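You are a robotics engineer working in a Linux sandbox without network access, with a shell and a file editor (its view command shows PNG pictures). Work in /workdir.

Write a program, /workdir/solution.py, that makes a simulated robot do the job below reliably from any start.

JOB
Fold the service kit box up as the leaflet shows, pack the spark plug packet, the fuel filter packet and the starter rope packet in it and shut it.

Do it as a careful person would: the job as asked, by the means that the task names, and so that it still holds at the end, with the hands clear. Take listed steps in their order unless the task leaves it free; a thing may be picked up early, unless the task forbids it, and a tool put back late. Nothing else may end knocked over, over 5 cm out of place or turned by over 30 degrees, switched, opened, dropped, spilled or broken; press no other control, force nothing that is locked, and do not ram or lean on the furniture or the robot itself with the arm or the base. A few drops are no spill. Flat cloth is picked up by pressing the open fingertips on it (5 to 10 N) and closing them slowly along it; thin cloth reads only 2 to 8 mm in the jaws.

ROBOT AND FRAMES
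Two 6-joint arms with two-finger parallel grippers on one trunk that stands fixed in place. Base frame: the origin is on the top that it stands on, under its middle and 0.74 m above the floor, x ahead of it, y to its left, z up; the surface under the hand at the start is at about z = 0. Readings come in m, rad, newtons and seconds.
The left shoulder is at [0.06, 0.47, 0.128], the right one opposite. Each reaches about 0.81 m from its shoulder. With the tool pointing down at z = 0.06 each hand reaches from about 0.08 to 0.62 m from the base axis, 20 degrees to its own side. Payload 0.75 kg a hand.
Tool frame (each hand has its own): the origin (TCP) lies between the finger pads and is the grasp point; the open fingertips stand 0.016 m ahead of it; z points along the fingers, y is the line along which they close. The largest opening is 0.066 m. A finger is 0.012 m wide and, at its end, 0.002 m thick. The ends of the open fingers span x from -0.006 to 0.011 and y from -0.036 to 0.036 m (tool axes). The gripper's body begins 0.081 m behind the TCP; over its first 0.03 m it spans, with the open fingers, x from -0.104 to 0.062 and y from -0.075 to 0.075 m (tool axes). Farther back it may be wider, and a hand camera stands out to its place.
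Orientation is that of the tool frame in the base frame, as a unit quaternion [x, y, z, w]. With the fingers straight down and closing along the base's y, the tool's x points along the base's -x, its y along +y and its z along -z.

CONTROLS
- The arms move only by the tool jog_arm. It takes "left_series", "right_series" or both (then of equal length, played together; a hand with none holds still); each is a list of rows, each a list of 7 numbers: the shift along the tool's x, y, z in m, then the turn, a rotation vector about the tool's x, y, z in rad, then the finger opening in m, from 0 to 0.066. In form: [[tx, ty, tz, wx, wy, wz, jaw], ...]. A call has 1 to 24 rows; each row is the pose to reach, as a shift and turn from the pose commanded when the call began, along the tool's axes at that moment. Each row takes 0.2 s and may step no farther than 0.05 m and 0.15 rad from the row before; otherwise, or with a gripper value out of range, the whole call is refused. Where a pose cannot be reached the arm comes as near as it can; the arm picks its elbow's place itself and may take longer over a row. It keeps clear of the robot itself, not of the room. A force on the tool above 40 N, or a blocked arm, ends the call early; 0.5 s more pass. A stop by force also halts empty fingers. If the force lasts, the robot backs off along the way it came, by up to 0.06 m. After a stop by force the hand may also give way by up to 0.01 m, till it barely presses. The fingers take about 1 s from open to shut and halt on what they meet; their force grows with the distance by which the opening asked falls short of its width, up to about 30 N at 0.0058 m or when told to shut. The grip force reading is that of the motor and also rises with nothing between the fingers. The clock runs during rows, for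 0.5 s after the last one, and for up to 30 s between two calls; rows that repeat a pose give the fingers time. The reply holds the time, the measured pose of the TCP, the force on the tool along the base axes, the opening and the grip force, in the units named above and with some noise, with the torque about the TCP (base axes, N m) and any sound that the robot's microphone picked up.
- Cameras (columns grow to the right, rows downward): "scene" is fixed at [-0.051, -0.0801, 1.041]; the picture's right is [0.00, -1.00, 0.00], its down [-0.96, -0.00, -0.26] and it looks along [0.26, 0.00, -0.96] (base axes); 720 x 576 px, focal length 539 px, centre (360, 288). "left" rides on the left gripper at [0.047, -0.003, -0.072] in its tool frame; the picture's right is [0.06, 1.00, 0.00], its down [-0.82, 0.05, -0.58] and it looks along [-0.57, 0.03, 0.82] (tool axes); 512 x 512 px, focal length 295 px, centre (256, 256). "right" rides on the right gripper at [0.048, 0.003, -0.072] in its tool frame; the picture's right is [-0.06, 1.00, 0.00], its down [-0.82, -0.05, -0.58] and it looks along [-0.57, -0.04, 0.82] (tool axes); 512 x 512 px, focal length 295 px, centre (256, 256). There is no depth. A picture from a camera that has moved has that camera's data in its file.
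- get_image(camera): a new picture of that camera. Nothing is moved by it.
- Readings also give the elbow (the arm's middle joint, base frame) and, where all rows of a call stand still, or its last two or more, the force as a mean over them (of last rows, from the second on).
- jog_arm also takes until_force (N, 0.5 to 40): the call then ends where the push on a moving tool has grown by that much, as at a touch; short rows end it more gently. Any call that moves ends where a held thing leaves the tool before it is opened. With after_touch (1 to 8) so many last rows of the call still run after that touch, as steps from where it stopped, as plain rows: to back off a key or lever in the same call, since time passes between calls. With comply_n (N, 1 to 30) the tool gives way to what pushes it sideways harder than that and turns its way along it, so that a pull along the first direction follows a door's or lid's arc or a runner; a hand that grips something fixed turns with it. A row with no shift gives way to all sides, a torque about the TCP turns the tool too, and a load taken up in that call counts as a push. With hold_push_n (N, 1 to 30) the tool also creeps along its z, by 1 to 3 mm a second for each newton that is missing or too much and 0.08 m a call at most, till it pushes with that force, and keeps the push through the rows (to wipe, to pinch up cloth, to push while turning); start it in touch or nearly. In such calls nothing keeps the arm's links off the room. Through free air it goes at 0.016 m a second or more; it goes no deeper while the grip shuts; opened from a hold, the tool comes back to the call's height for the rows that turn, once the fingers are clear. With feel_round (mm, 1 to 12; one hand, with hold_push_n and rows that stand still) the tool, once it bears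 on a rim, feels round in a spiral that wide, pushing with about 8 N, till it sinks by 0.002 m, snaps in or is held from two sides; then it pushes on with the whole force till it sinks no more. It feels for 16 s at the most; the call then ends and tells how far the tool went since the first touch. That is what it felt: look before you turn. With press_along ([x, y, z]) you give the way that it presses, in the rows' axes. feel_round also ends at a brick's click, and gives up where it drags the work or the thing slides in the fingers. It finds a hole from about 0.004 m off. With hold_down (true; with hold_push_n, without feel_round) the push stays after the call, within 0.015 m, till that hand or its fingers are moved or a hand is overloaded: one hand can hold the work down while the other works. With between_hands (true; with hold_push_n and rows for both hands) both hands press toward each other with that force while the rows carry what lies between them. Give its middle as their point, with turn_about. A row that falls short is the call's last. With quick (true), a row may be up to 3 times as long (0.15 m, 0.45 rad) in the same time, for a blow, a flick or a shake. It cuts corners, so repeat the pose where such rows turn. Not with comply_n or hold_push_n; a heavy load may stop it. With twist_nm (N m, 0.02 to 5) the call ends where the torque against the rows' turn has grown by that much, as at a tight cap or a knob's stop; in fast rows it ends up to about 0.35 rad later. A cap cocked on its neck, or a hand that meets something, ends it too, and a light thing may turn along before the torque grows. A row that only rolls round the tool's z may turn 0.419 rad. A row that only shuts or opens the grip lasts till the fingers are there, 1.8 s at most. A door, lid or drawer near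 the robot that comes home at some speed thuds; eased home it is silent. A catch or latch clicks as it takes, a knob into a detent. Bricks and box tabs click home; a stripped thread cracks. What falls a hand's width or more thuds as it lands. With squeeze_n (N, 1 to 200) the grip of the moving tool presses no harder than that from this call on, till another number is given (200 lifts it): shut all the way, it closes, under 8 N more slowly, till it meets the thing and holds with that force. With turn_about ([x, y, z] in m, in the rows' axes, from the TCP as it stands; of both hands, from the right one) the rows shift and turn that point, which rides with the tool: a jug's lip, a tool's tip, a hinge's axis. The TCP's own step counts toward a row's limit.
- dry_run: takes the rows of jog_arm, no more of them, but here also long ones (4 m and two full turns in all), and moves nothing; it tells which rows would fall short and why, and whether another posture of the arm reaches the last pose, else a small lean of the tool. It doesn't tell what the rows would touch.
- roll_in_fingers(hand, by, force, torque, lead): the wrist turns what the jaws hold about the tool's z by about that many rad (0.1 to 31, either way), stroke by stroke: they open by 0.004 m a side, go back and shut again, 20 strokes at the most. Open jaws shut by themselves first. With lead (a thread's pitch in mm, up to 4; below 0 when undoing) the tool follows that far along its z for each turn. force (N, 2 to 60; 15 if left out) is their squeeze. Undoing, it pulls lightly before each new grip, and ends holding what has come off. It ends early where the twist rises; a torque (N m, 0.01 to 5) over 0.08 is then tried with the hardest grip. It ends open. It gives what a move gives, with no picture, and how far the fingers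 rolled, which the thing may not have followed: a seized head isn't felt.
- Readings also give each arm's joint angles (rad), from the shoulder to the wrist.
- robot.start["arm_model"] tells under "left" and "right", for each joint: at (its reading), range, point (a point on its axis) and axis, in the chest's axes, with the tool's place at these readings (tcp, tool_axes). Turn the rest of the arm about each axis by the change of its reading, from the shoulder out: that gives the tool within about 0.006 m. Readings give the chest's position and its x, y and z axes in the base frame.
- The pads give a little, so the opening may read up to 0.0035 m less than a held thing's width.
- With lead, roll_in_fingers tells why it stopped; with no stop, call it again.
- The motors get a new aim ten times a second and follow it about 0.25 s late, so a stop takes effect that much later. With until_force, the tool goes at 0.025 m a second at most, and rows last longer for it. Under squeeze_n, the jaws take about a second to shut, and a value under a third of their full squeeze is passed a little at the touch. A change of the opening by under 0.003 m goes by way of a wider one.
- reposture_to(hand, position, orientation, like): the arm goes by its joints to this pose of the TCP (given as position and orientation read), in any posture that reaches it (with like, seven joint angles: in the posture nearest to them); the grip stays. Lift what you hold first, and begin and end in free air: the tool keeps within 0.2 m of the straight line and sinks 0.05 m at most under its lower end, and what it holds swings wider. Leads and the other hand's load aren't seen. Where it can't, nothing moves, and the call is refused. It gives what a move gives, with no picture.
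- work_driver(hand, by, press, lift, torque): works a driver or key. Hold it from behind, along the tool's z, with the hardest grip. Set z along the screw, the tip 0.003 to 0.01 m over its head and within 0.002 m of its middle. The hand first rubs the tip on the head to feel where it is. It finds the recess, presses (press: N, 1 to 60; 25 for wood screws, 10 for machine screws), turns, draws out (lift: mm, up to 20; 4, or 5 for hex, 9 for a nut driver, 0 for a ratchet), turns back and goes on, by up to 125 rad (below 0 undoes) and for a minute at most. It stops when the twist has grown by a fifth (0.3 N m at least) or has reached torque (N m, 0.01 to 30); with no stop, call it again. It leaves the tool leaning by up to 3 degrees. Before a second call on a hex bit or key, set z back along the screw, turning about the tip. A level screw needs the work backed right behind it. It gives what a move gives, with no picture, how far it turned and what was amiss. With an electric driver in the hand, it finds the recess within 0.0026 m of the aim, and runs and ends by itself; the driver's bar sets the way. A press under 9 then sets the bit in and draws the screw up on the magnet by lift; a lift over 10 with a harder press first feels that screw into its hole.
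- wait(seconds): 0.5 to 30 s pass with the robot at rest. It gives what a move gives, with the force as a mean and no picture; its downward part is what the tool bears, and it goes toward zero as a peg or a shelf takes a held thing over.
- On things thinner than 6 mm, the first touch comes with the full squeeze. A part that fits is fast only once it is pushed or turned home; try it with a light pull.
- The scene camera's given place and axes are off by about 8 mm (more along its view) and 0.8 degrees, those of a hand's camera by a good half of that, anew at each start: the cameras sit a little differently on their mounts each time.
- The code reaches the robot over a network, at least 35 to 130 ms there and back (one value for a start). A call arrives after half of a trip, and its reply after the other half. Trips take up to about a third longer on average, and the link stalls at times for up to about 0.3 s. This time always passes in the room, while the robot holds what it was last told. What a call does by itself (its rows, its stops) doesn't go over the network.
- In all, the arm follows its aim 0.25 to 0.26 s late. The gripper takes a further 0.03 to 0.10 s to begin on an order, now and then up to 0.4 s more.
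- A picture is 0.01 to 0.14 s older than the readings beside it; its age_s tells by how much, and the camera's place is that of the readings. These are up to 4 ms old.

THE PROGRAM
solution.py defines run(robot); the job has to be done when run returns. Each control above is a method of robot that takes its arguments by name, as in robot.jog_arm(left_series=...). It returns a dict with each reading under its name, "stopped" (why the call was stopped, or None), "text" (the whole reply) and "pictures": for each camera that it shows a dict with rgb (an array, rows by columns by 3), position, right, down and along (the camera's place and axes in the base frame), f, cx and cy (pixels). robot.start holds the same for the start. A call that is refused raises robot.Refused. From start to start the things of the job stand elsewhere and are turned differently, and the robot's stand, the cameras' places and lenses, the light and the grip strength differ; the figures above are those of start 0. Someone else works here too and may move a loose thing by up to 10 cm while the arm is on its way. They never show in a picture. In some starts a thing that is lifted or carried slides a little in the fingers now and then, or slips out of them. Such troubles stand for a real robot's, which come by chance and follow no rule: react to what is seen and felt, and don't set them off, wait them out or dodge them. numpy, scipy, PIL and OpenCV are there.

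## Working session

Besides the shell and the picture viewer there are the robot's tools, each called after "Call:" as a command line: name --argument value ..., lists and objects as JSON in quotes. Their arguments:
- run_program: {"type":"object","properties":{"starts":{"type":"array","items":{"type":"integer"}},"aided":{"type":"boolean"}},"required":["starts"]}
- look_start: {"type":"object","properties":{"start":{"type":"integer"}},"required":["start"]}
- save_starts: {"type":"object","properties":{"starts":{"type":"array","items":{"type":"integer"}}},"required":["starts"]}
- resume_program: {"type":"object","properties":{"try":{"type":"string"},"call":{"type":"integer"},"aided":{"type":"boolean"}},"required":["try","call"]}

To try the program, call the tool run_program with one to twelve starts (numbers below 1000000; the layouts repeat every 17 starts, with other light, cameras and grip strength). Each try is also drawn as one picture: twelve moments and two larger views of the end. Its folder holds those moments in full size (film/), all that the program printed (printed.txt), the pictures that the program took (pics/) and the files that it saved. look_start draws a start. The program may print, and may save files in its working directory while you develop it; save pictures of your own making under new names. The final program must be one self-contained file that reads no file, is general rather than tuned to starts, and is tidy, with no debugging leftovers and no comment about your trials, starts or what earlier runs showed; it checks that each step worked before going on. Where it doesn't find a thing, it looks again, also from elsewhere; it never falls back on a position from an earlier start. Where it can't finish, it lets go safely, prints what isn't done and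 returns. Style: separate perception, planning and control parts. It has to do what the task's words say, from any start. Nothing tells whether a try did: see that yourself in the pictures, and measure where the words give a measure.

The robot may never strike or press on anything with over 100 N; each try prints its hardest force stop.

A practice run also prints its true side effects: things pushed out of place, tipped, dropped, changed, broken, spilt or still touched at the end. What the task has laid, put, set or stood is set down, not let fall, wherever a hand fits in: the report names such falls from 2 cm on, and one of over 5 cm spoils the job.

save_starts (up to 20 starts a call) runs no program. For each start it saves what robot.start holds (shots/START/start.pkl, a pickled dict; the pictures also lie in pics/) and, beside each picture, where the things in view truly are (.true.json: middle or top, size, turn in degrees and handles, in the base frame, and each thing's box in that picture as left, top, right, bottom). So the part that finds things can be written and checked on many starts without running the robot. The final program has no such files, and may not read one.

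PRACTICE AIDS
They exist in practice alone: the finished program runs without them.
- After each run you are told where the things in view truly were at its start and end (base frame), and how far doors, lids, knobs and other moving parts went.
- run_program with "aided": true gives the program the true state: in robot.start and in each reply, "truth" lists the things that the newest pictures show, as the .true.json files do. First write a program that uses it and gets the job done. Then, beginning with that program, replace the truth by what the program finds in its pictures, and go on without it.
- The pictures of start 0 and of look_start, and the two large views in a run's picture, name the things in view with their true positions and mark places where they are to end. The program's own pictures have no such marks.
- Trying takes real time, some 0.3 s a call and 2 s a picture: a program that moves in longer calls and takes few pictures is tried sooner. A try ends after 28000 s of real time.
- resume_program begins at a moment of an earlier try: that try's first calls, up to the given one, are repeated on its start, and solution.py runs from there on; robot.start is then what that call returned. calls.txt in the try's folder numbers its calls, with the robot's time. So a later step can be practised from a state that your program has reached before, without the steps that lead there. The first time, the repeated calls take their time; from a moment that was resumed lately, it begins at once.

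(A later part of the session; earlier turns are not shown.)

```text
truly, at the start (base frame, m): service kit box middle [0.163, -0.199, 0.002], turned 169.0 degrees; spark plug packet middle [0.101, 0.035, 0.01], turned -152.0 degrees; service kit box inside top [0.162, -0.2, 0.003], turned 169.0 degrees; fuel filter packet middle [0.387, -0.049, 0.01], turned 133.0 degrees; starter rope packet middle [0.254, 0.125, 0.009], turned 109.0 degrees; service kit box left front ear middle [0.298, -0.137, 0.002], turned to -0.0 degrees (shut 90.0, open 0.0); service kit box inner wall middle [0.19, -0.063, 0.002], turned to -0.0 degrees (shut 90.0, open 0.0); service kit box wall top middle [0.185, -0.089, 0.002], turned to -0.0 degrees (shut 90.0, open 0.0); service kit box front wall middle [0.179, -0.115, 0.002], turned to -0.0 degrees (shut 90.0, open 0.0); box leaflet middle [0.567, -0.152, 0.133], turned -97.0 degrees; service kit box left side middle [0.281, -0.222, 0.002], turned to 0.0 degrees (shut 90.0, open 0.0); service kit box left lid wing middle [0.237, -0.385, 0.002], turned to 0.0 degrees (shut 90.0, open 0.0); service kit box left back ear middle [0.264, -0.305, 0.002], turned to 0.0 degrees (shut 90.0, open 0.0); service kit box right front ear middle [0.062, -0.089, 0.002], turned to -0.0 degrees (shut 90.0, open 0.0); red spray tip middle [0.18, 0.3, 0.008], turned -83.0 degrees; service kit box lid middle [0.13, -0.361, 0.002], turned to -0.0 degrees (shut 90.0, open 0.0)
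truly, at the end (base frame, m): service kit box middle [0.196, -0.01, 0.002], turned -58.0 degrees; service kit box inside top [0.197, -0.009, 0.003], turned -58.0 degrees; yellow spray tip middle [0.22, 0.38, 0.008], turned -95.0 degrees; red spray tip middle [0.18, 0.3, 0.008], turned -83.0 degrees; service kit box right side middle [0.247, -0.091, 0.025], turned to 90.7 degrees (shut 90.0, open 0.0); service kit box left lid wing middle [0.15, 0.071, 0.03], turned to 88.5 degrees (shut 90.0, open 0.0)
truly, parts that move: service kit box left front ear turns from 90 (shut) to 0 (open) degrees: -0 at the start, -55.8 to 161.6 on the way, 89.6 at the end; service kit box inner wall turns from 90 (shut) to 0 (open) degrees: -0 at the start, -0.6 to 110 on the way, 87.6 at the end; service kit box wall top turns from 90 (shut) to 0 (open) degrees: -0 at the start, -0.4 to 97.3 on the way, 91.6 at the end; service kit box front wall turns from 90 (shut) to 0 (open) degrees: -0 at the start, -2.9 to 90.6 on the way, 89.4 at the end; service kit box left side turns from 90 (shut) to 0 (open) degrees: 0 at the start, 0 to 155.3 on the way, 89.6 at the end; service kit box left lid wing turns from 90 (shut) to 0 (open) degrees: 0 at the start, 0 to 172 on the way, 88.5 at the end; service kit box left back ear turns from 90 (shut) to 0 (open) degrees: 0 at the start, -55.8 to 155.4 on the way, 87.4 at the end; service kit box right front ear turns from 90 (shut) to 0 (open) degrees: -0 at the start, -63.7 to 160 on the way, 89.6 at the end
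The box is folded, packed and shut.

start 213: the program ran to its end; ended at 1505 s after 635 calls; force stops 3, the hardest at 59 N; side effects: none; picture: runs/097_start213/film.png
truly, at the start (base frame, m): service kit box middle [0.093, -0.232, 0.002], turned 149.0 degrees; spark plug packet middle [0.226, -0.032, 0.01], turned -26.0 degrees; fuel filter packet middle [0.253, 0.076, 0.01], turned 162.0 degrees; starter rope packet middle [0.165, 0.15, 0.009], turned 39.0 degrees; box leaflet middle [0.382, -0.323, 0.133], turned -84.0 degrees; service kit box left side middle [0.196, -0.294, 0.002], turned to 0.0 degrees (shut 90.0, open 0.0); service kit box left front ear middle [0.241, -0.22, 0.002], turned to -0.0 degrees (shut 90.0, open 0.0); service kit box left back ear middle [0.152, -0.367, 0.002], turned to 0.0 degrees (shut 90.0, open 0.0); service kit box front wall middle [0.137, -0.159, 0.002], turned to -0.0 degrees (shut 90.0, open 0.0); service kit box back wall middle [0.049, -0.305, 0.002], turned to -0.0 degrees (shut 90.0, open 0.0); service kit box wall top middle [0.151, -0.136, 0.002], turned to -0.0 degrees (shut 90.0, open 0.0); service kit box inner wall middle [0.165, -0.114, 0.002], turned to -0.0 degrees (shut 90.0, open 0.0); service kit box lid middle [0.007, -0.374, 0.002], turned to -0.0 degrees (shut 90.0, open 0.0); red spray tip middle [0.08, 0.35, 0.008], turned -83.0 degrees
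truly, at the end (base frame, m): service kit box inside top [0.215, 0.139, 0.003], turned 43.0 degrees; box leaflet middle [0.396, -0.322, 0.133], turned -87.0 degrees; yellow spray tip middle [0.12, 0.43, 0.008], turned -95.0 degrees; red spray tip middle [0.08, 0.35, 0.008], turned -83.0 degrees; service kit box right side middle [0.287, 0.203, 0.025], turned to 89.7 degrees (shut 90.0, open 0.0); service kit box back wall middle [0.174, 0.184, 0.025], turned to 87.4 degrees (shut 90.0, open 0.0); service kit box lid middle [0.212, 0.143, 0.046], turned to 94.6 degrees (shut 90.0, open 0.0); service kit box wall top middle [0.256, 0.095, 0.048], turned to 93.9 degrees (shut 90.0, open 0.0); service kit box lid flap middle [0.25, 0.101, 0.025], turned to 85.0 degrees (shut 90.0, open 0.0); service kit box inner wall middle [0.253, 0.098, 0.025], turned to 85.2 degrees (shut 90.0, open 0.0); service kit box front wall middle [0.258, 0.092, 0.025], turned to 89.4 degrees (shut 90.0, open 0.0); service kit box left lid wing middle [0.145, 0.079, 0.029], turned to 88.3 degrees (shut 90.0, open 0.0); service kit box left side middle [0.145, 0.072, 0.025], turned to 89.7 degrees (shut 90.0, open 0.0)
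truly, parts that move: service kit box left side turns from 90 (shut) to 0 (open) degrees: 0 at the start, 0 to 161 on the way, 89.7 at the end; service kit box left front ear turns from 90 (shut) to 0 (open) degrees: -0 at the start, -76.1 to 162.7 on the way, 89.6 at the end; service kit box left back ear turns from 90 (shut) to 0 (open) degrees: 0 at the start, -76.1 to 161.9 on the way, 89.4 at the end; service kit box front wall turns from 90 (shut) to 0 (open) degrees: -0 at the start, -1.4 to 90.5 on the way, 89.4 at the end; service kit box back wall turns from 90 (shut) to 0 (open) degrees: -0 at the start, -3 to 90.5 on the way, 87.4 at the end; service kit box wall top turns from 90 (shut) to 0 (open) degrees: -0 at the start, -0.5 to 97.6 on the way, 93.9 at the end; service kit box inner wall turns from 90 (shut) to 0 (open) degrees: -0 at the start, -0 to 109.7 on the way, 85.2 at the end; service kit box lid turns from 90 (shut) to 0 (open) degrees: -0 at the start, -0.1 to 94.6 on the way, 94.6 at the end
The box is folded, packed and shut.

start 214: the program ran to its end; ended at 1544 s after 650 calls; force stops 4, the hardest at 42 N; side effects: none; picture: runs/097_start214/film.png
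truly, at the start (base frame, m): service kit box middle [0.18, -0.239, 0.002], turned -102.0 degrees; spark plug packet middle [0.24, -0.025, 0.01], turned -101.0 degrees; service kit box inside top [0.181, -0.239, 0.003], turned -102.0 degrees; fuel filter packet middle [0.519, 0.091, 0.01], turned 172.0 degrees; starter rope packet middle [0.243, 0.171, 0.009], turned 89.0 degrees; box leaflet middle [0.566, -0.27, 0.133], turned -84.0 degrees; service kit box lid middle [0.341, -0.273, 0.002], turned to -0.0 degrees (shut 90.0, open 0.0); service kit box lid flap middle [0.415, -0.289, 0.002], turned to 0.0 degrees (shut 90.0, open 0.0); service kit box left lid wing middle [0.367, -0.167, 0.002], turned to 0.0 degrees (shut 90.0, open 0.0); service kit box back wall middle [0.263, -0.257, 0.002], turned to -0.0 degrees (shut 90.0, open 0.0); service kit box right lid wing middle [0.321, -0.381, 0.002], turned to 0.0 degrees (shut 90.0, open 0.0); service kit box left back ear middle [0.287, -0.139, 0.002], turned to 0.0 degrees (shut 90.0, open 0.0); service kit box right back ear middle [0.237, -0.374, 0.002], turned to 0.0 degrees (shut 90.0, open 0.0); service kit box left side middle [0.205, -0.121, 0.002], turned to 0.0 degrees (shut 90.0, open 0.0); service kit box right side middle [0.155, -0.356, 0.002], turned to 0.0 degrees (shut 90.0, open 0.0); service kit box left front ear middle [0.119, -0.103, 0.002], turned to -0.0 degrees (shut 90.0, open 0.0)
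truly, at the end (base frame, m): service kit box middle [0.203, 0.009, 0.002], turned -50.0 degrees; service kit box inside top [0.204, 0.01, 0.003], turned -50.0 degrees; yellow spray tip middle [0.22, 0.43, 0.008], turned -95.0 degrees; red spray tip middle [0.18, 0.35, 0.008], turned -83.0 degrees; box leaflet middle [0.566, -0.27, 0.133], turned -84.0 degrees; service kit box left back ear middle [0.203, 0.1, 0.025], turned to 89.4 degrees (shut 90.0, open 0.0); service kit box left lid wing middle [0.147, 0.083, 0.028], turned to 88.1 degrees (shut 90.0, open 0.0); service kit box left side middle [0.141, 0.083, 0.025], turned to 89.7 degrees (shut 90.0, open 0.0); service kit box right side middle [0.265, -0.066, 0.025], turned to 89.7 degrees (shut 90.0, open 0.0); service kit box right lid wing middle [0.266, -0.059, 0.028], turned to 88.1 degrees (shut 90.0, open 0.0)
truly, parts that move: service kit box lid turns from 90 (shut) to 0 (open) degrees: -0 at the start, -0.1 to 95.3 on the way, 95.3 at the end; service kit box lid flap turns from 90 (shut) to 0 (open) degrees: 0 at the start, 0 to 100.4 on the way, 84.3 at the end; service kit box left lid wing turns from 90 (shut) to 0 (open) degrees: 0 at the start, 0 to 172 on the way, 88.1 at the end; service kit box back wall turns from 90 (shut) to 0 (open) degrees: -0 at the start, -3.2 to 90.6 on the way, 87.5 at the end; service kit box right lid wing turns from 90 (shut) to 0 (open) degrees: 0 at the start, 0 to 172 on the way, 88.1 at the end; service kit box left back ear turns from 90 (shut) to 0 (open) degrees: 0 at the start, -67.9 to 162 on the way, 89.4 at the end; service kit box right back ear turns from 90 (shut) to 0 (open) degrees: 0 at the start, -38.4 to 157.3 on the way, 89.4 at the end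; service kit box left side turns from 90 (shut) to 0 (open) degrees: 0 at the start, 0 to 158.8 on the way, 89.7 at the end
The box is folded, packed and shut.

start 215: the program ran to its end; ended at 2160 s after 936 calls; force stops 9, the hardest at 48 N; side effects: none; picture: runs/097_start215/film.png
truly, at the start (base frame, m): service kit box middle [0.154, -0.198, 0.002], turned 169.0 degrees; spark plug packet middle [0.301, 0.15, 0.01], turned 110.0 degrees; service kit box inside top [0.154, -0.2, 0.003], turned 169.0 degrees; fuel filter packet middle [0.154, 0.126, 0.01], turned -169.0 degrees; starter rope packet middle [0.546, 0.304, 0.009], turned -134.0 degrees; box leaflet middle [0.476, -0.261, 0.133], turned -90.0 degrees; service kit box left side middle [0.272, -0.221, 0.002], turned to 0.0 degrees (shut 90.0, open 0.0); service kit box left front ear middle [0.289, -0.135, 0.002], turned to -0.0 degrees (shut 90.0, open 0.0); service kit box left back ear middle [0.256, -0.304, 0.002], turned to 0.0 degrees (shut 90.0, open 0.0); service kit box front wall middle [0.17, -0.115, 0.002], turned to -0.0 degrees (shut 90.0, open 0.0); service kit box wall top middle [0.175, -0.088, 0.002], turned to -0.0 degrees (shut 90.0, open 0.0); service kit box left lid wing middle [0.23, -0.384, 0.002], turned to 0.0 degrees (shut 90.0, open 0.0); service kit box inner wall middle [0.18, -0.062, 0.002], turned to -0.0 degrees (shut 90.0, open 0.0); service kit box back wall middle [0.138, -0.282, 0.002], turned to -0.0 degrees (shut 90.0, open 0.0); red spray tip middle [0.18, 0.35, 0.008], turned -83.0 degrees; service kit box lid middle [0.123, -0.361, 0.002], turned to -0.0 degrees (shut 90.0, open 0.0)
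truly, at the end (base frame, m): service kit box middle [0.2, 0.071, 0.002], turned -23.0 degrees; spark plug packet middle [0.144, 0.095, 0.013], turned 67.0 degrees; service kit box inside top [0.201, 0.073, 0.003], turned -23.0 degrees; fuel filter packet middle [0.244, 0.05, 0.013], turned -115.0 degrees; starter rope packet middle [0.195, 0.073, 0.012], turned 66.0 degrees; yellow spray tip middle [0.22, 0.43, 0.008], turned -95.0 degrees; red spray tip middle [0.18, 0.35, 0.008], turned -83.0 degrees; box leaflet middle [0.476, -0.261, 0.133], turned -90.0 degrees; service kit box left lid wing middle [0.146, 0.183, 0.091], turned to 87.2 degrees (shut 90.0, open 0.0); service kit box lid flap middle [0.232, 0.146, 0.149], turned to 76.3 degrees (shut 90.0, open 0.0); service kit box lid middle [0.239, 0.163, 0.088], turned to 50.4 degrees (shut 90.0, open 0.0); service kit box back wall middle [0.231, 0.145, 0.016], turned to 38.7 degrees (shut 90.0, open 0.0); service kit box left back ear middle [0.159, 0.153, 0.025], turned to 87.5 degrees (shut 90.0, open 0.0); service kit box right lid wing middle [0.318, 0.111, 0.091], turned to 86.1 degrees (shut 90.0, open 0.0); service kit box right back ear middle [0.288, 0.099, 0.025], turned to 87.4 degrees (shut 90.0, open 0.0); service kit box left side middle [0.112, 0.108, 0.025], turned to 90.4 degrees (shut 90.0, open 0.0)
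truly, parts that move: service kit box left side turns from 90 (shut) to 0 (open) degrees: 0 at the start, 0 to 155.8 on the way, 90.4 at the end; service kit box left front ear turns from 90 (shut) to 0 (open) degrees: -0 at the start, -57.3 to 161.3 on the way, 89.6 at the end; service kit box left back ear turns from 90 (shut) to 0 (open) degrees: 0 at the start, -57.3 to 155.5 on the way, 87.5 at the end; service kit box front wall turns from 90 (shut) to 0 (open) degrees: -0 at the start, -2.4 to 90.6 on the way, 89.4 at the end; service kit box wall top turns from 90 (shut) to 0 (open) degrees: -0 at the start, -0.5 to 110.1 on the way, 94.2 at the end; service kit box left lid wing turns from 90 (shut) to 0 (open) degrees: 0 at the start, 0 to 172 on the way, 87.2 at the end; service kit box inner wall turns from 90 (shut) to 0 (open) degrees: -0 at the start, -0.7 to 109.1 on the way, 85 at the end; service kit box back wall turns from 90 (shut) to 0 (open) degrees: -0 at the start, -0.3 to 90.5 on the way, 38.7 at the end
Not done: shutting the box.

start 216: the program ran to its end; ended at 1985 s after 860 calls; force stops 6, the hardest at 41 N; side effects: none; picture: runs/097_start216/film.png
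truly, at the start (base frame, m): service kit box middle [0.151, -0.179, 0.002], turned 129.0 degrees; spark plug packet middle [0.284, 0.093, 0.01], turned -88.0 degrees; service kit box inside top [0.149, -0.18, 0.003], turned 129.0 degrees; fuel filter packet middle [0.452, -0.081, 0.01], turned -112.0 degrees; starter rope packet middle [0.418, 0.088, 0.009], turned -57.0 degrees; box leaflet middle [0.477, -0.385, 0.133], turned -96.0 degrees; service kit box inner wall middle [0.258, -0.092, 0.002], turned to -0.0 degrees (shut 90.0, open 0.0); service kit box wall top middle [0.238, -0.109, 0.002], turned to -0.0 degrees (shut 90.0, open 0.0); service kit box right front ear middle [0.143, -0.031, 0.002], turned to -0.0 degrees (shut 90.0, open 0.0); service kit box front wall middle [0.217, -0.126, 0.002], turned to -0.0 degrees (shut 90.0, open 0.0); service kit box left front ear middle [0.294, -0.218, 0.002], turned to -0.0 degrees (shut 90.0, open 0.0); service kit box left side middle [0.226, -0.273, 0.002], turned to 0.0 degrees (shut 90.0, open 0.0); red spray tip middle [0.18, 0.3, 0.008], turned -83.0 degrees; service kit box left back ear middle [0.16, -0.326, 0.002], turned to 0.0 degrees (shut 90.0, open 0.0); yellow spray tip middle [0.22, 0.38, 0.008], turned -95.0 degrees; service kit box right side middle [0.075, -0.086, 0.002], turned to 0.0 degrees (shut 90.0, open 0.0)
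truly, at the end (base frame, m): service kit box middle [0.286, -0.041, 0.002], turned 79.0 degrees; spark plug packet middle [0.273, -0.102, 0.013], turned -9.0 degrees; service kit box inside top [0.284, -0.041, 0.003], turned 79.0 degrees; fuel filter packet middle [0.292, 0.0, 0.013], turned 166.0 degrees; starter rope packet middle [0.276, -0.052, 0.012], turned -11.0 degrees; yellow spray tip middle [0.22, 0.38, 0.008], turned -95.0 degrees; box leaflet middle [0.477, -0.385, 0.133], turned -96.0 degrees; red spray tip middle [0.18, 0.3, 0.008], turned -83.0 degrees; service kit box left lid wing middle [0.194, -0.119, 0.091], turned to 85.0 degrees (shut 90.0, open 0.0); service kit box left side middle [0.268, -0.136, 0.025], turned to 89.7 degrees (shut 90.0, open 0.0); service kit box right lid wing middle [0.228, 0.064, 0.091], turned to 85.0 degrees (shut 90.0, open 0.0); service kit box lid flap middle [0.216, -0.028, 0.15], turned to 73.4 degrees (shut 90.0, open 0.0)
truly, parts that move: service kit box inner wall turns from 90 (shut) to 0 (open) degrees: -0 at the start, -0.1 to 109.6 on the way, 86.1 at the end; service kit box wall top turns from 90 (shut) to 0 (open) degrees: -0 at the start, -0.5 to 97.3 on the way, 93.1 at the end; service kit box right front ear turns from 90 (shut) to 0 (open) degrees: -0 at the start, -69.8 to 162.8 on the way, 89.6 at the end; service kit box front wall turns from 90 (shut) to 0 (open) degrees: -0 at the start, -0.5 to 90.7 on the way, 89.4 at the end; service kit box left front ear turns from 90 (shut) to 0 (open) degrees: -0 at the start, -71.1 to 160.1 on the way, 89.6 at the end; service kit box left side turns from 90 (shut) to 0 (open) degrees: 0 at the start, 0 to 159.8 on the way, 89.7 at the end; service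 kit box left back ear turns from 90 (shut) to 0 (open) degrees: 0 at the start, -71.2 to 162.2 on the way, 90.2 at the end; service kit box right side turns from 90 (shut) to 0 (open) degrees: 0 at the start, 0 to 159.9 on the way, 89.6 at the end
Not done: shutting the box.

start 217: the program ran to its end; ended at 2376 s after 1043 calls; force stops 4, the hardest at 40 N; side effects: none; picture: runs/097_start217/film.png
truly, at the start (base frame, m): service kit box middle [0.22, -0.274, 0.002], turned -177.0 degrees; spark plug packet middle [0.389, -0.121, 0.01], turned -19.0 degrees; service kit box inside top [0.22, -0.276, 0.003], turned -177.0 degrees; fuel filter packet middle [0.002, -0.114, 0.01], turned -22.0 degrees; starter rope packet middle [0.63, -0.016, 0.009], turned 2.0 degrees; box leaflet middle [0.506, -0.476, 0.133], turned -78.0 degrees; service kit box left lid wing middle [0.339, -0.436, 0.002], turned to 0.0 degrees (shut 90.0, open 0.0); service kit box left back ear middle [0.345, -0.352, 0.002], turned to 0.0 degrees (shut 90.0, open 0.0); service kit box lid middle [0.229, -0.439, 0.002], turned to -0.0 degrees (shut 90.0, open 0.0); service kit box lid flap middle [0.234, -0.515, 0.002], turned to 0.0 degrees (shut 90.0, open 0.0); service kit box back wall middle [0.225, -0.359, 0.002], turned to -0.0 degrees (shut 90.0, open 0.0); service kit box left side middle [0.34, -0.267, 0.002], turned to 0.0 degrees (shut 90.0, open 0.0); yellow spray tip middle [0.22, 0.28, 0.008], turned -95.0 degrees; service kit box left front ear middle [0.335, -0.18, 0.002], turned to -0.0 degrees (shut 90.0, open 0.0); service kit box right back ear middle [0.105, -0.366, 0.002], turned to 0.0 degrees (shut 90.0, open 0.0); service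 kit box front wall middle [0.215, -0.189, 0.002], turned to -0.0 degrees (shut 90.0, open 0.0)
truly, at the end (base frame, m): service kit box middle [0.172, -0.227, 0.002], turned -112.0 degrees; spark plug packet middle [0.193, -0.171, 0.013], turned 160.0 degrees; service kit box inside top [0.173, -0.228, 0.003], turned -112.0 degrees; fuel filter packet middle [0.159, -0.276, 0.013], turned -22.0 degrees; starter rope packet middle [0.18, -0.226, 0.012], turned 157.0 degrees; service kit box right lid wing middle [0.199, -0.337, 0.092], turned to 90.4 degrees (shut 90.0, open 0.0); service kit box lid flap middle [0.223, -0.248, 0.146], turned to 83.0 degrees (shut 90.0, open 0.0); service kit box right back ear middle [0.201, -0.314, 0.024], turned to 88.1 degrees (shut 90.0, open 0.0); service kit box lid middle [0.25, -0.258, 0.092], turned to 52.8 degrees (shut 90.0, open 0.0); service kit box right side middle [0.136, -0.316, 0.025], turned to 91.6 degrees (shut 90.0, open 0.0); yellow spray tip middle [0.22, 0.28, 0.008], turned -95.0 degrees; box leaflet middle [0.506, -0.476, 0.133], turned -78.0 degrees; service kit box back wall middle [0.244, -0.256, 0.019], turned to 47.1 degrees (shut 90.0, open 0.0); service kit box left lid wing middle [0.267, -0.167, 0.092], turned to 90.4 degrees (shut 90.0, open 0.0); service kit box wall top middle [0.117, -0.206, 0.048], turned to 94.2 degrees (shut 90.0, open 0.0); red spray tip middle [0.18, 0.2, 0.008], turned -83.0 degrees
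truly, parts that move: service kit box left lid wing turns from 90 (shut) to 0 (open) degrees: 0 at the start, 0 to 172 on the way, 90.4 at the end; service kit box left back ear turns from 90 (shut) to 0 (open) degrees: 0 at the start, -70.2 to 161.6 on the way, 88.5 at the end; service kit box lid turns from 90 (shut) to 0 (open) degrees: -0 at the start, -0.2 to 93.9 on the way, 52.8 at the end; service kit box lid flap turns from 90 (shut) to 0 (open) degrees: 0 at the start, -11.3 to 143 on the way, 83 at the end; service kit box back wall turns from 90 (shut) to 0 (open) degrees: -0 at the start, -2.1 to 90.5 on the way, 47.1 at the end; service kit box left side turns from 90 (shut) to 0 (open) degrees: 0 at the start, 0 to 159.5 on the way, 91.4 at the end; service kit box left front ear turns from 90 (shut) to 0 (open) degrees: -0 at the start, -70.2 to 162.6 on the way, 89.6 at the end; service kit box right back ear turns from 90 (shut) to 0 (open) degrees: 0 at the start, -43.7 to 156.8 on the way, 88.1 at the end
Not done: shutting the box.

start 218: the program ran to its end; ended at 1517 s after 610 calls; force stops 1, the hardest at 40 N; side effects: none; picture: runs/097_start218/film.png
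truly, at the start (base frame, m): service kit box middle [0.084, -0.244, 0.002], turned -57.0 degrees; spark plug packet middle [0.174, 0.054, 0.01], turned 119.0 degrees; service kit box inside top [0.086, -0.243, 0.003], turned -57.0 degrees; fuel filter packet middle [0.343, 0.024, 0.01], turned 58.0 degrees; starter rope packet middle [0.405, 0.127, 0.009], turned 74.0 degrees; yellow spray tip middle [0.22, 0.38, 0.008], turned -95.0 degrees; service kit box right back ear middle [0.221, -0.297, 0.002], turned to 0.0 degrees (shut 90.0, open 0.0); service kit box right lid wing middle [0.285, -0.243, 0.002], turned to 0.0 degrees (shut 90.0, open 0.0); red spray tip middle [0.18, 0.3, 0.008], turned -83.0 degrees; service kit box right side middle [0.15, -0.344, 0.002], turned to 0.0 degrees (shut 90.0, open 0.0); service kit box lid middle [0.222, -0.153, 0.002], turned to -0.0 degrees (shut 90.0, open 0.0); service kit box back wall middle [0.156, -0.197, 0.002], turned to -0.0 degrees (shut 90.0, open 0.0); box leaflet middle [0.555, -0.258, 0.133], turned -88.0 degrees; service kit box lid flap middle [0.285, -0.111, 0.002], turned to 0.0 degrees (shut 90.0, open 0.0); service kit box right front ear middle [0.077, -0.392, 0.002], turned to -0.0 degrees (shut 90.0, open 0.0); service kit box front wall middle [0.013, -0.29, 0.002], turned to -0.0 degrees (shut 90.0, open 0.0)
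truly, at the end (base frame, m): service kit box inside top [0.242, 0.055, 0.003], turned -44.0 degrees; yellow spray tip middle [0.22, 0.38, 0.008], turned -95.0 degrees; red spray tip middle [0.18, 0.3, 0.008], turned -83.0 degrees; box leaflet middle [0.555, -0.258, 0.133], turned -88.0 degrees; service kit box left lid wing middle [0.177, 0.121, 0.031], turned to 90.3 degrees (shut 90.0, open 0.0); service kit box left side middle [0.171, 0.12, 0.025], turned to 91.6 degrees (shut 90.0, open 0.0); service kit box back wall middle [0.284, 0.1, 0.025], turned to 87.3 degrees (shut 90.0, open 0.0); service kit box lid middle [0.245, 0.059, 0.048], turned to 92.9 degrees (shut 90.0, open 0.0)
truly, parts that move: service kit box right back ear turns from 90 (shut) to 0 (open) degrees: 0 at the start, -47 to 157.9 on the way, 89.4 at the end; service kit box right lid wing turns from 90 (shut) to 0 (open) degrees: 0 at the start, 0 to 172 on the way, 87.8 at the end; service kit box right side turns from 90 (shut) to 0 (open) degrees: 0 at the start, 0 to 152.9 on the way, 89.9 at the end; service kit box lid turns from 90 (shut) to 0 (open) degrees: -0 at the start, -0.2 to 92.9 on the way, 92.9 at the end; service kit box back wall turns from 90 (shut) to 0 (open) degrees: -0 at the start, -2 to 90.5 on the way, 87.3 at the end; service kit box lid flap turns from 90 (shut) to 0 (open) degrees: 0 at the start, -12.8 to 104.8 on the way, 86.6 at the end; service kit box right front ear turns from 90 (shut) to 0 (open) degrees: -0 at the start, -47 to 162.5 on the way, 89.6 at the end; service kit box front wall turns from 90 (shut) to 0 (open) degrees: -0 at the start, -0.1 to 90.6 on the way, 89.4 at the end
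The box is folded, packed and shut.

start 219: the program ran to its end; ended at 1698 s after 693 calls; force stops 5, the hardest at 44 N; side effects: none; picture: runs/097_start219/film.png
truly, at the start (base frame, m): service kit box middle [0.11, -0.27, 0.002], turned -146.0 degrees; spark plug packet middle [0.03, 0.151, 0.01], turned 41.0 degrees; service kit box inside top [0.111, -0.271, 0.003], turned -146.0 degrees; fuel filter packet middle [0.29, 0.065, 0.01], turned 151.0 degrees; starter rope packet middle [0.602, 0.148, 0.009], turned 170.0 degrees; service kit box left front ear middle [0.161, -0.131, 0.002], turned to -0.0 degrees (shut 90.0, open 0.0); box leaflet middle [0.543, -0.232, 0.133], turned -75.0 degrees; service kit box left side middle [0.21, -0.203, 0.002], turned to 0.0 degrees (shut 90.0, open 0.0); service kit box left lid wing middle [0.294, -0.349, 0.002], turned to 0.0 degrees (shut 90.0, open 0.0); service kit box lid flap middle [0.244, -0.47, 0.002], turned to 0.0 degrees (shut 90.0, open 0.0); service kit box lid middle [0.202, -0.407, 0.002], turned to -0.0 degrees (shut 90.0, open 0.0); service kit box left back ear middle [0.257, -0.274, 0.002], turned to 0.0 degrees (shut 90.0, open 0.0); service kit box wall top middle [0.048, -0.177, 0.002], turned to -0.0 degrees (shut 90.0, open 0.0); service kit box inner wall middle [0.033, -0.155, 0.002], turned to -0.0 degrees (shut 90.0, open 0.0); service kit box front wall middle [0.063, -0.199, 0.002], turned to -0.0 degrees (shut 90.0, open 0.0); service kit box back wall middle [0.157, -0.341, 0.002], turned to -0.0 degrees (shut 90.0, open 0.0)
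truly, at the end (base frame, m): service kit box middle [0.184, 0.09, 0.002], turned -20.0 degrees; service kit box inside top [0.185, 0.091, 0.003], turned -20.0 degrees; yellow spray tip middle [0.22, 0.43, 0.008], turned -95.0 degrees; red spray tip middle [0.18, 0.35, 0.008], turned -83.0 degrees; service kit box back wall middle [0.206, 0.148, 0.025], turned to 88.7 degrees (shut 90.0, open 0.0); box leaflet middle [0.543, -0.232, 0.133], turned -75.0 degrees; service kit box lid middle [0.186, 0.095, 0.046], turned to 93.5 degrees (shut 90.0, open 0.0); service kit box left lid wing middle [0.099, 0.125, 0.029], turned to 89.0 degrees (shut 90.0, open 0.0); service kit box left side middle [0.093, 0.123, 0.025], turned to 89.5 degrees (shut 90.0, open 0.0); service kit box right lid wing middle [0.272, 0.061, 0.029], turned to 89.2 degrees (shut 90.0, open 0.0)
truly, parts that move: service kit box left front ear turns from 90 (shut) to 0 (open) degrees: -0 at the start, -71.6 to 158.6 on the way, 89.6 at the end; service kit box left side turns from 90 (shut) to 0 (open) degrees: 0 at the start, 0 to 157.8 on the way, 89.5 at the end; service kit box left lid wing turns from 90 (shut) to 0 (open) degrees: 0 at the start, 0 to 172 on the way, 89 at the end; service kit box lid flap turns from 90 (shut) to 0 (open) degrees: 0 at the start, 0 to 109.8 on the way, 86.4 at the end; service kit box lid turns from 90 (shut) to 0 (open) degrees: -0 at the start, -0.1 to 93.5 on the way, 93.5 at the end; service kit box left back ear turns from 90 (shut) to 0 (open) degrees: 0 at the start, -71.6 to 162.5 on the way, 89.5 at the end; service kit box wall top turns from 90 (shut) to 0 (open) degrees: -0 at the start, -0.5 to 109.9 on the way, 92 at the end; service kit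 box inner wall turns from 90 (shut) to 0 (open) degrees: -0 at the start, -0.1 to 109.4 on the way, 87.2 at the end
The box is folded, packed and shut.

start 225: the program ran to its end; ended at 1663 s after 713 calls; force stops 4, the hardest at 40 N; side effects: none; picture: runs/097_start225/film.png
truly, at the start (base frame, m): service kit box middle [0.214, -0.144, 0.002], turned -38.0 degrees; spark plug packet middle [0.087, 0.098, 0.01], turned 172.0 degrees; service kit box inside top [0.215, -0.143, 0.003], turned -38.0 degrees; fuel filter packet middle [0.237, 0.162, 0.01], turned 120.0 degrees; starter rope packet middle [0.677, 0.152, 0.009], turned 20.0 degrees; service kit box right back ear middle [0.36, -0.153, 0.002], turned to 0.0 degrees (shut 90.0, open 0.0); service kit box right lid wing middle [0.404, -0.081, 0.002], turned to 0.0 degrees (shut 90.0, open 0.0); service kit box back wall middle [0.267, -0.077, 0.002], turned to -0.0 degrees (shut 90.0, open 0.0); service kit box right side middle [0.308, -0.219, 0.002], turned to 0.0 degrees (shut 90.0, open 0.0); service kit box lid middle [0.316, -0.015, 0.002], turned to -0.0 degrees (shut 90.0, open 0.0); box leaflet middle [0.549, -0.132, 0.133], turned -105.0 degrees; service kit box lid flap middle [0.363, 0.044, 0.002], turned to 0.0 degrees (shut 90.0, open 0.0); service kit box left lid wing middle [0.232, 0.055, 0.002], turned to 0.0 degrees (shut 90.0, open 0.0); service kit box right front ear middle [0.253, -0.287, 0.002], turned to -0.0 degrees (shut 90.0, open 0.0); service kit box front wall middle [0.16, -0.211, 0.002], turned to -0.0 degrees (shut 90.0, open 0.0); service kit box left back ear middle [0.172, -0.003, 0.002], turned to 0.0 degrees (shut 90.0,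 open 0.0)
truly, at the end (base frame, m): service kit box inside top [0.194, 0.012, 0.003], turned -45.0 degrees; yellow spray tip middle [0.22, 0.43, 0.008], turned -95.0 degrees; red spray tip middle [0.18, 0.35, 0.008], turned -83.0 degrees; service kit box left back ear middle [0.185, 0.102, 0.025], turned to 89.4 degrees (shut 90.0, open 0.0); service kit box left lid wing middle [0.131, 0.08, 0.028], turned to 87.8 degrees (shut 90.0, open 0.0); service kit box right side middle [0.26, -0.058, 0.025], turned to 91.0 degrees (shut 90.0, open 0.0); service kit box left side middle [0.125, 0.08, 0.025], turned to 89.9 degrees (shut 90.0, open 0.0)
truly, parts that move: service kit box right back ear turns from 90 (shut) to 0 (open) degrees: 0 at the start, -61.5 to 160 on the way, 89.5 at the end; service kit box right lid wing turns from 90 (shut) to 0 (open) degrees: 0 at the start, 0 to 172 on the way, 90.5 at the end; service kit box back wall turns from 90 (shut) to 0 (open) degrees: -0 at the start, -0.4 to 90.5 on the way, 87.5 at the end; service kit box right side turns from 90 (shut) to 0 (open) degrees: 0 at the start, 0 to 157 on the way, 91 at the end; service kit box lid turns from 90 (shut) to 0 (open) degrees: -0 at the start, -0.3 to 95.5 on the way, 95.5 at the end; service kit box lid flap turns from 90 (shut) to 0 (open) degrees: 0 at the start, -19.7 to 137.2 on the way, 84 at the end; service kit box left lid wing turns from 90 (shut) to 0 (open) degrees: 0 at the start, 0 to 172 on the way, 87.8 at the end; service kit box right front ear turns from 90 (shut) to 0 (open) degrees: -0 at the start, -61.6 to 155.8 on the way, 89.6 at the end
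The box is folded, packed and shut.
```

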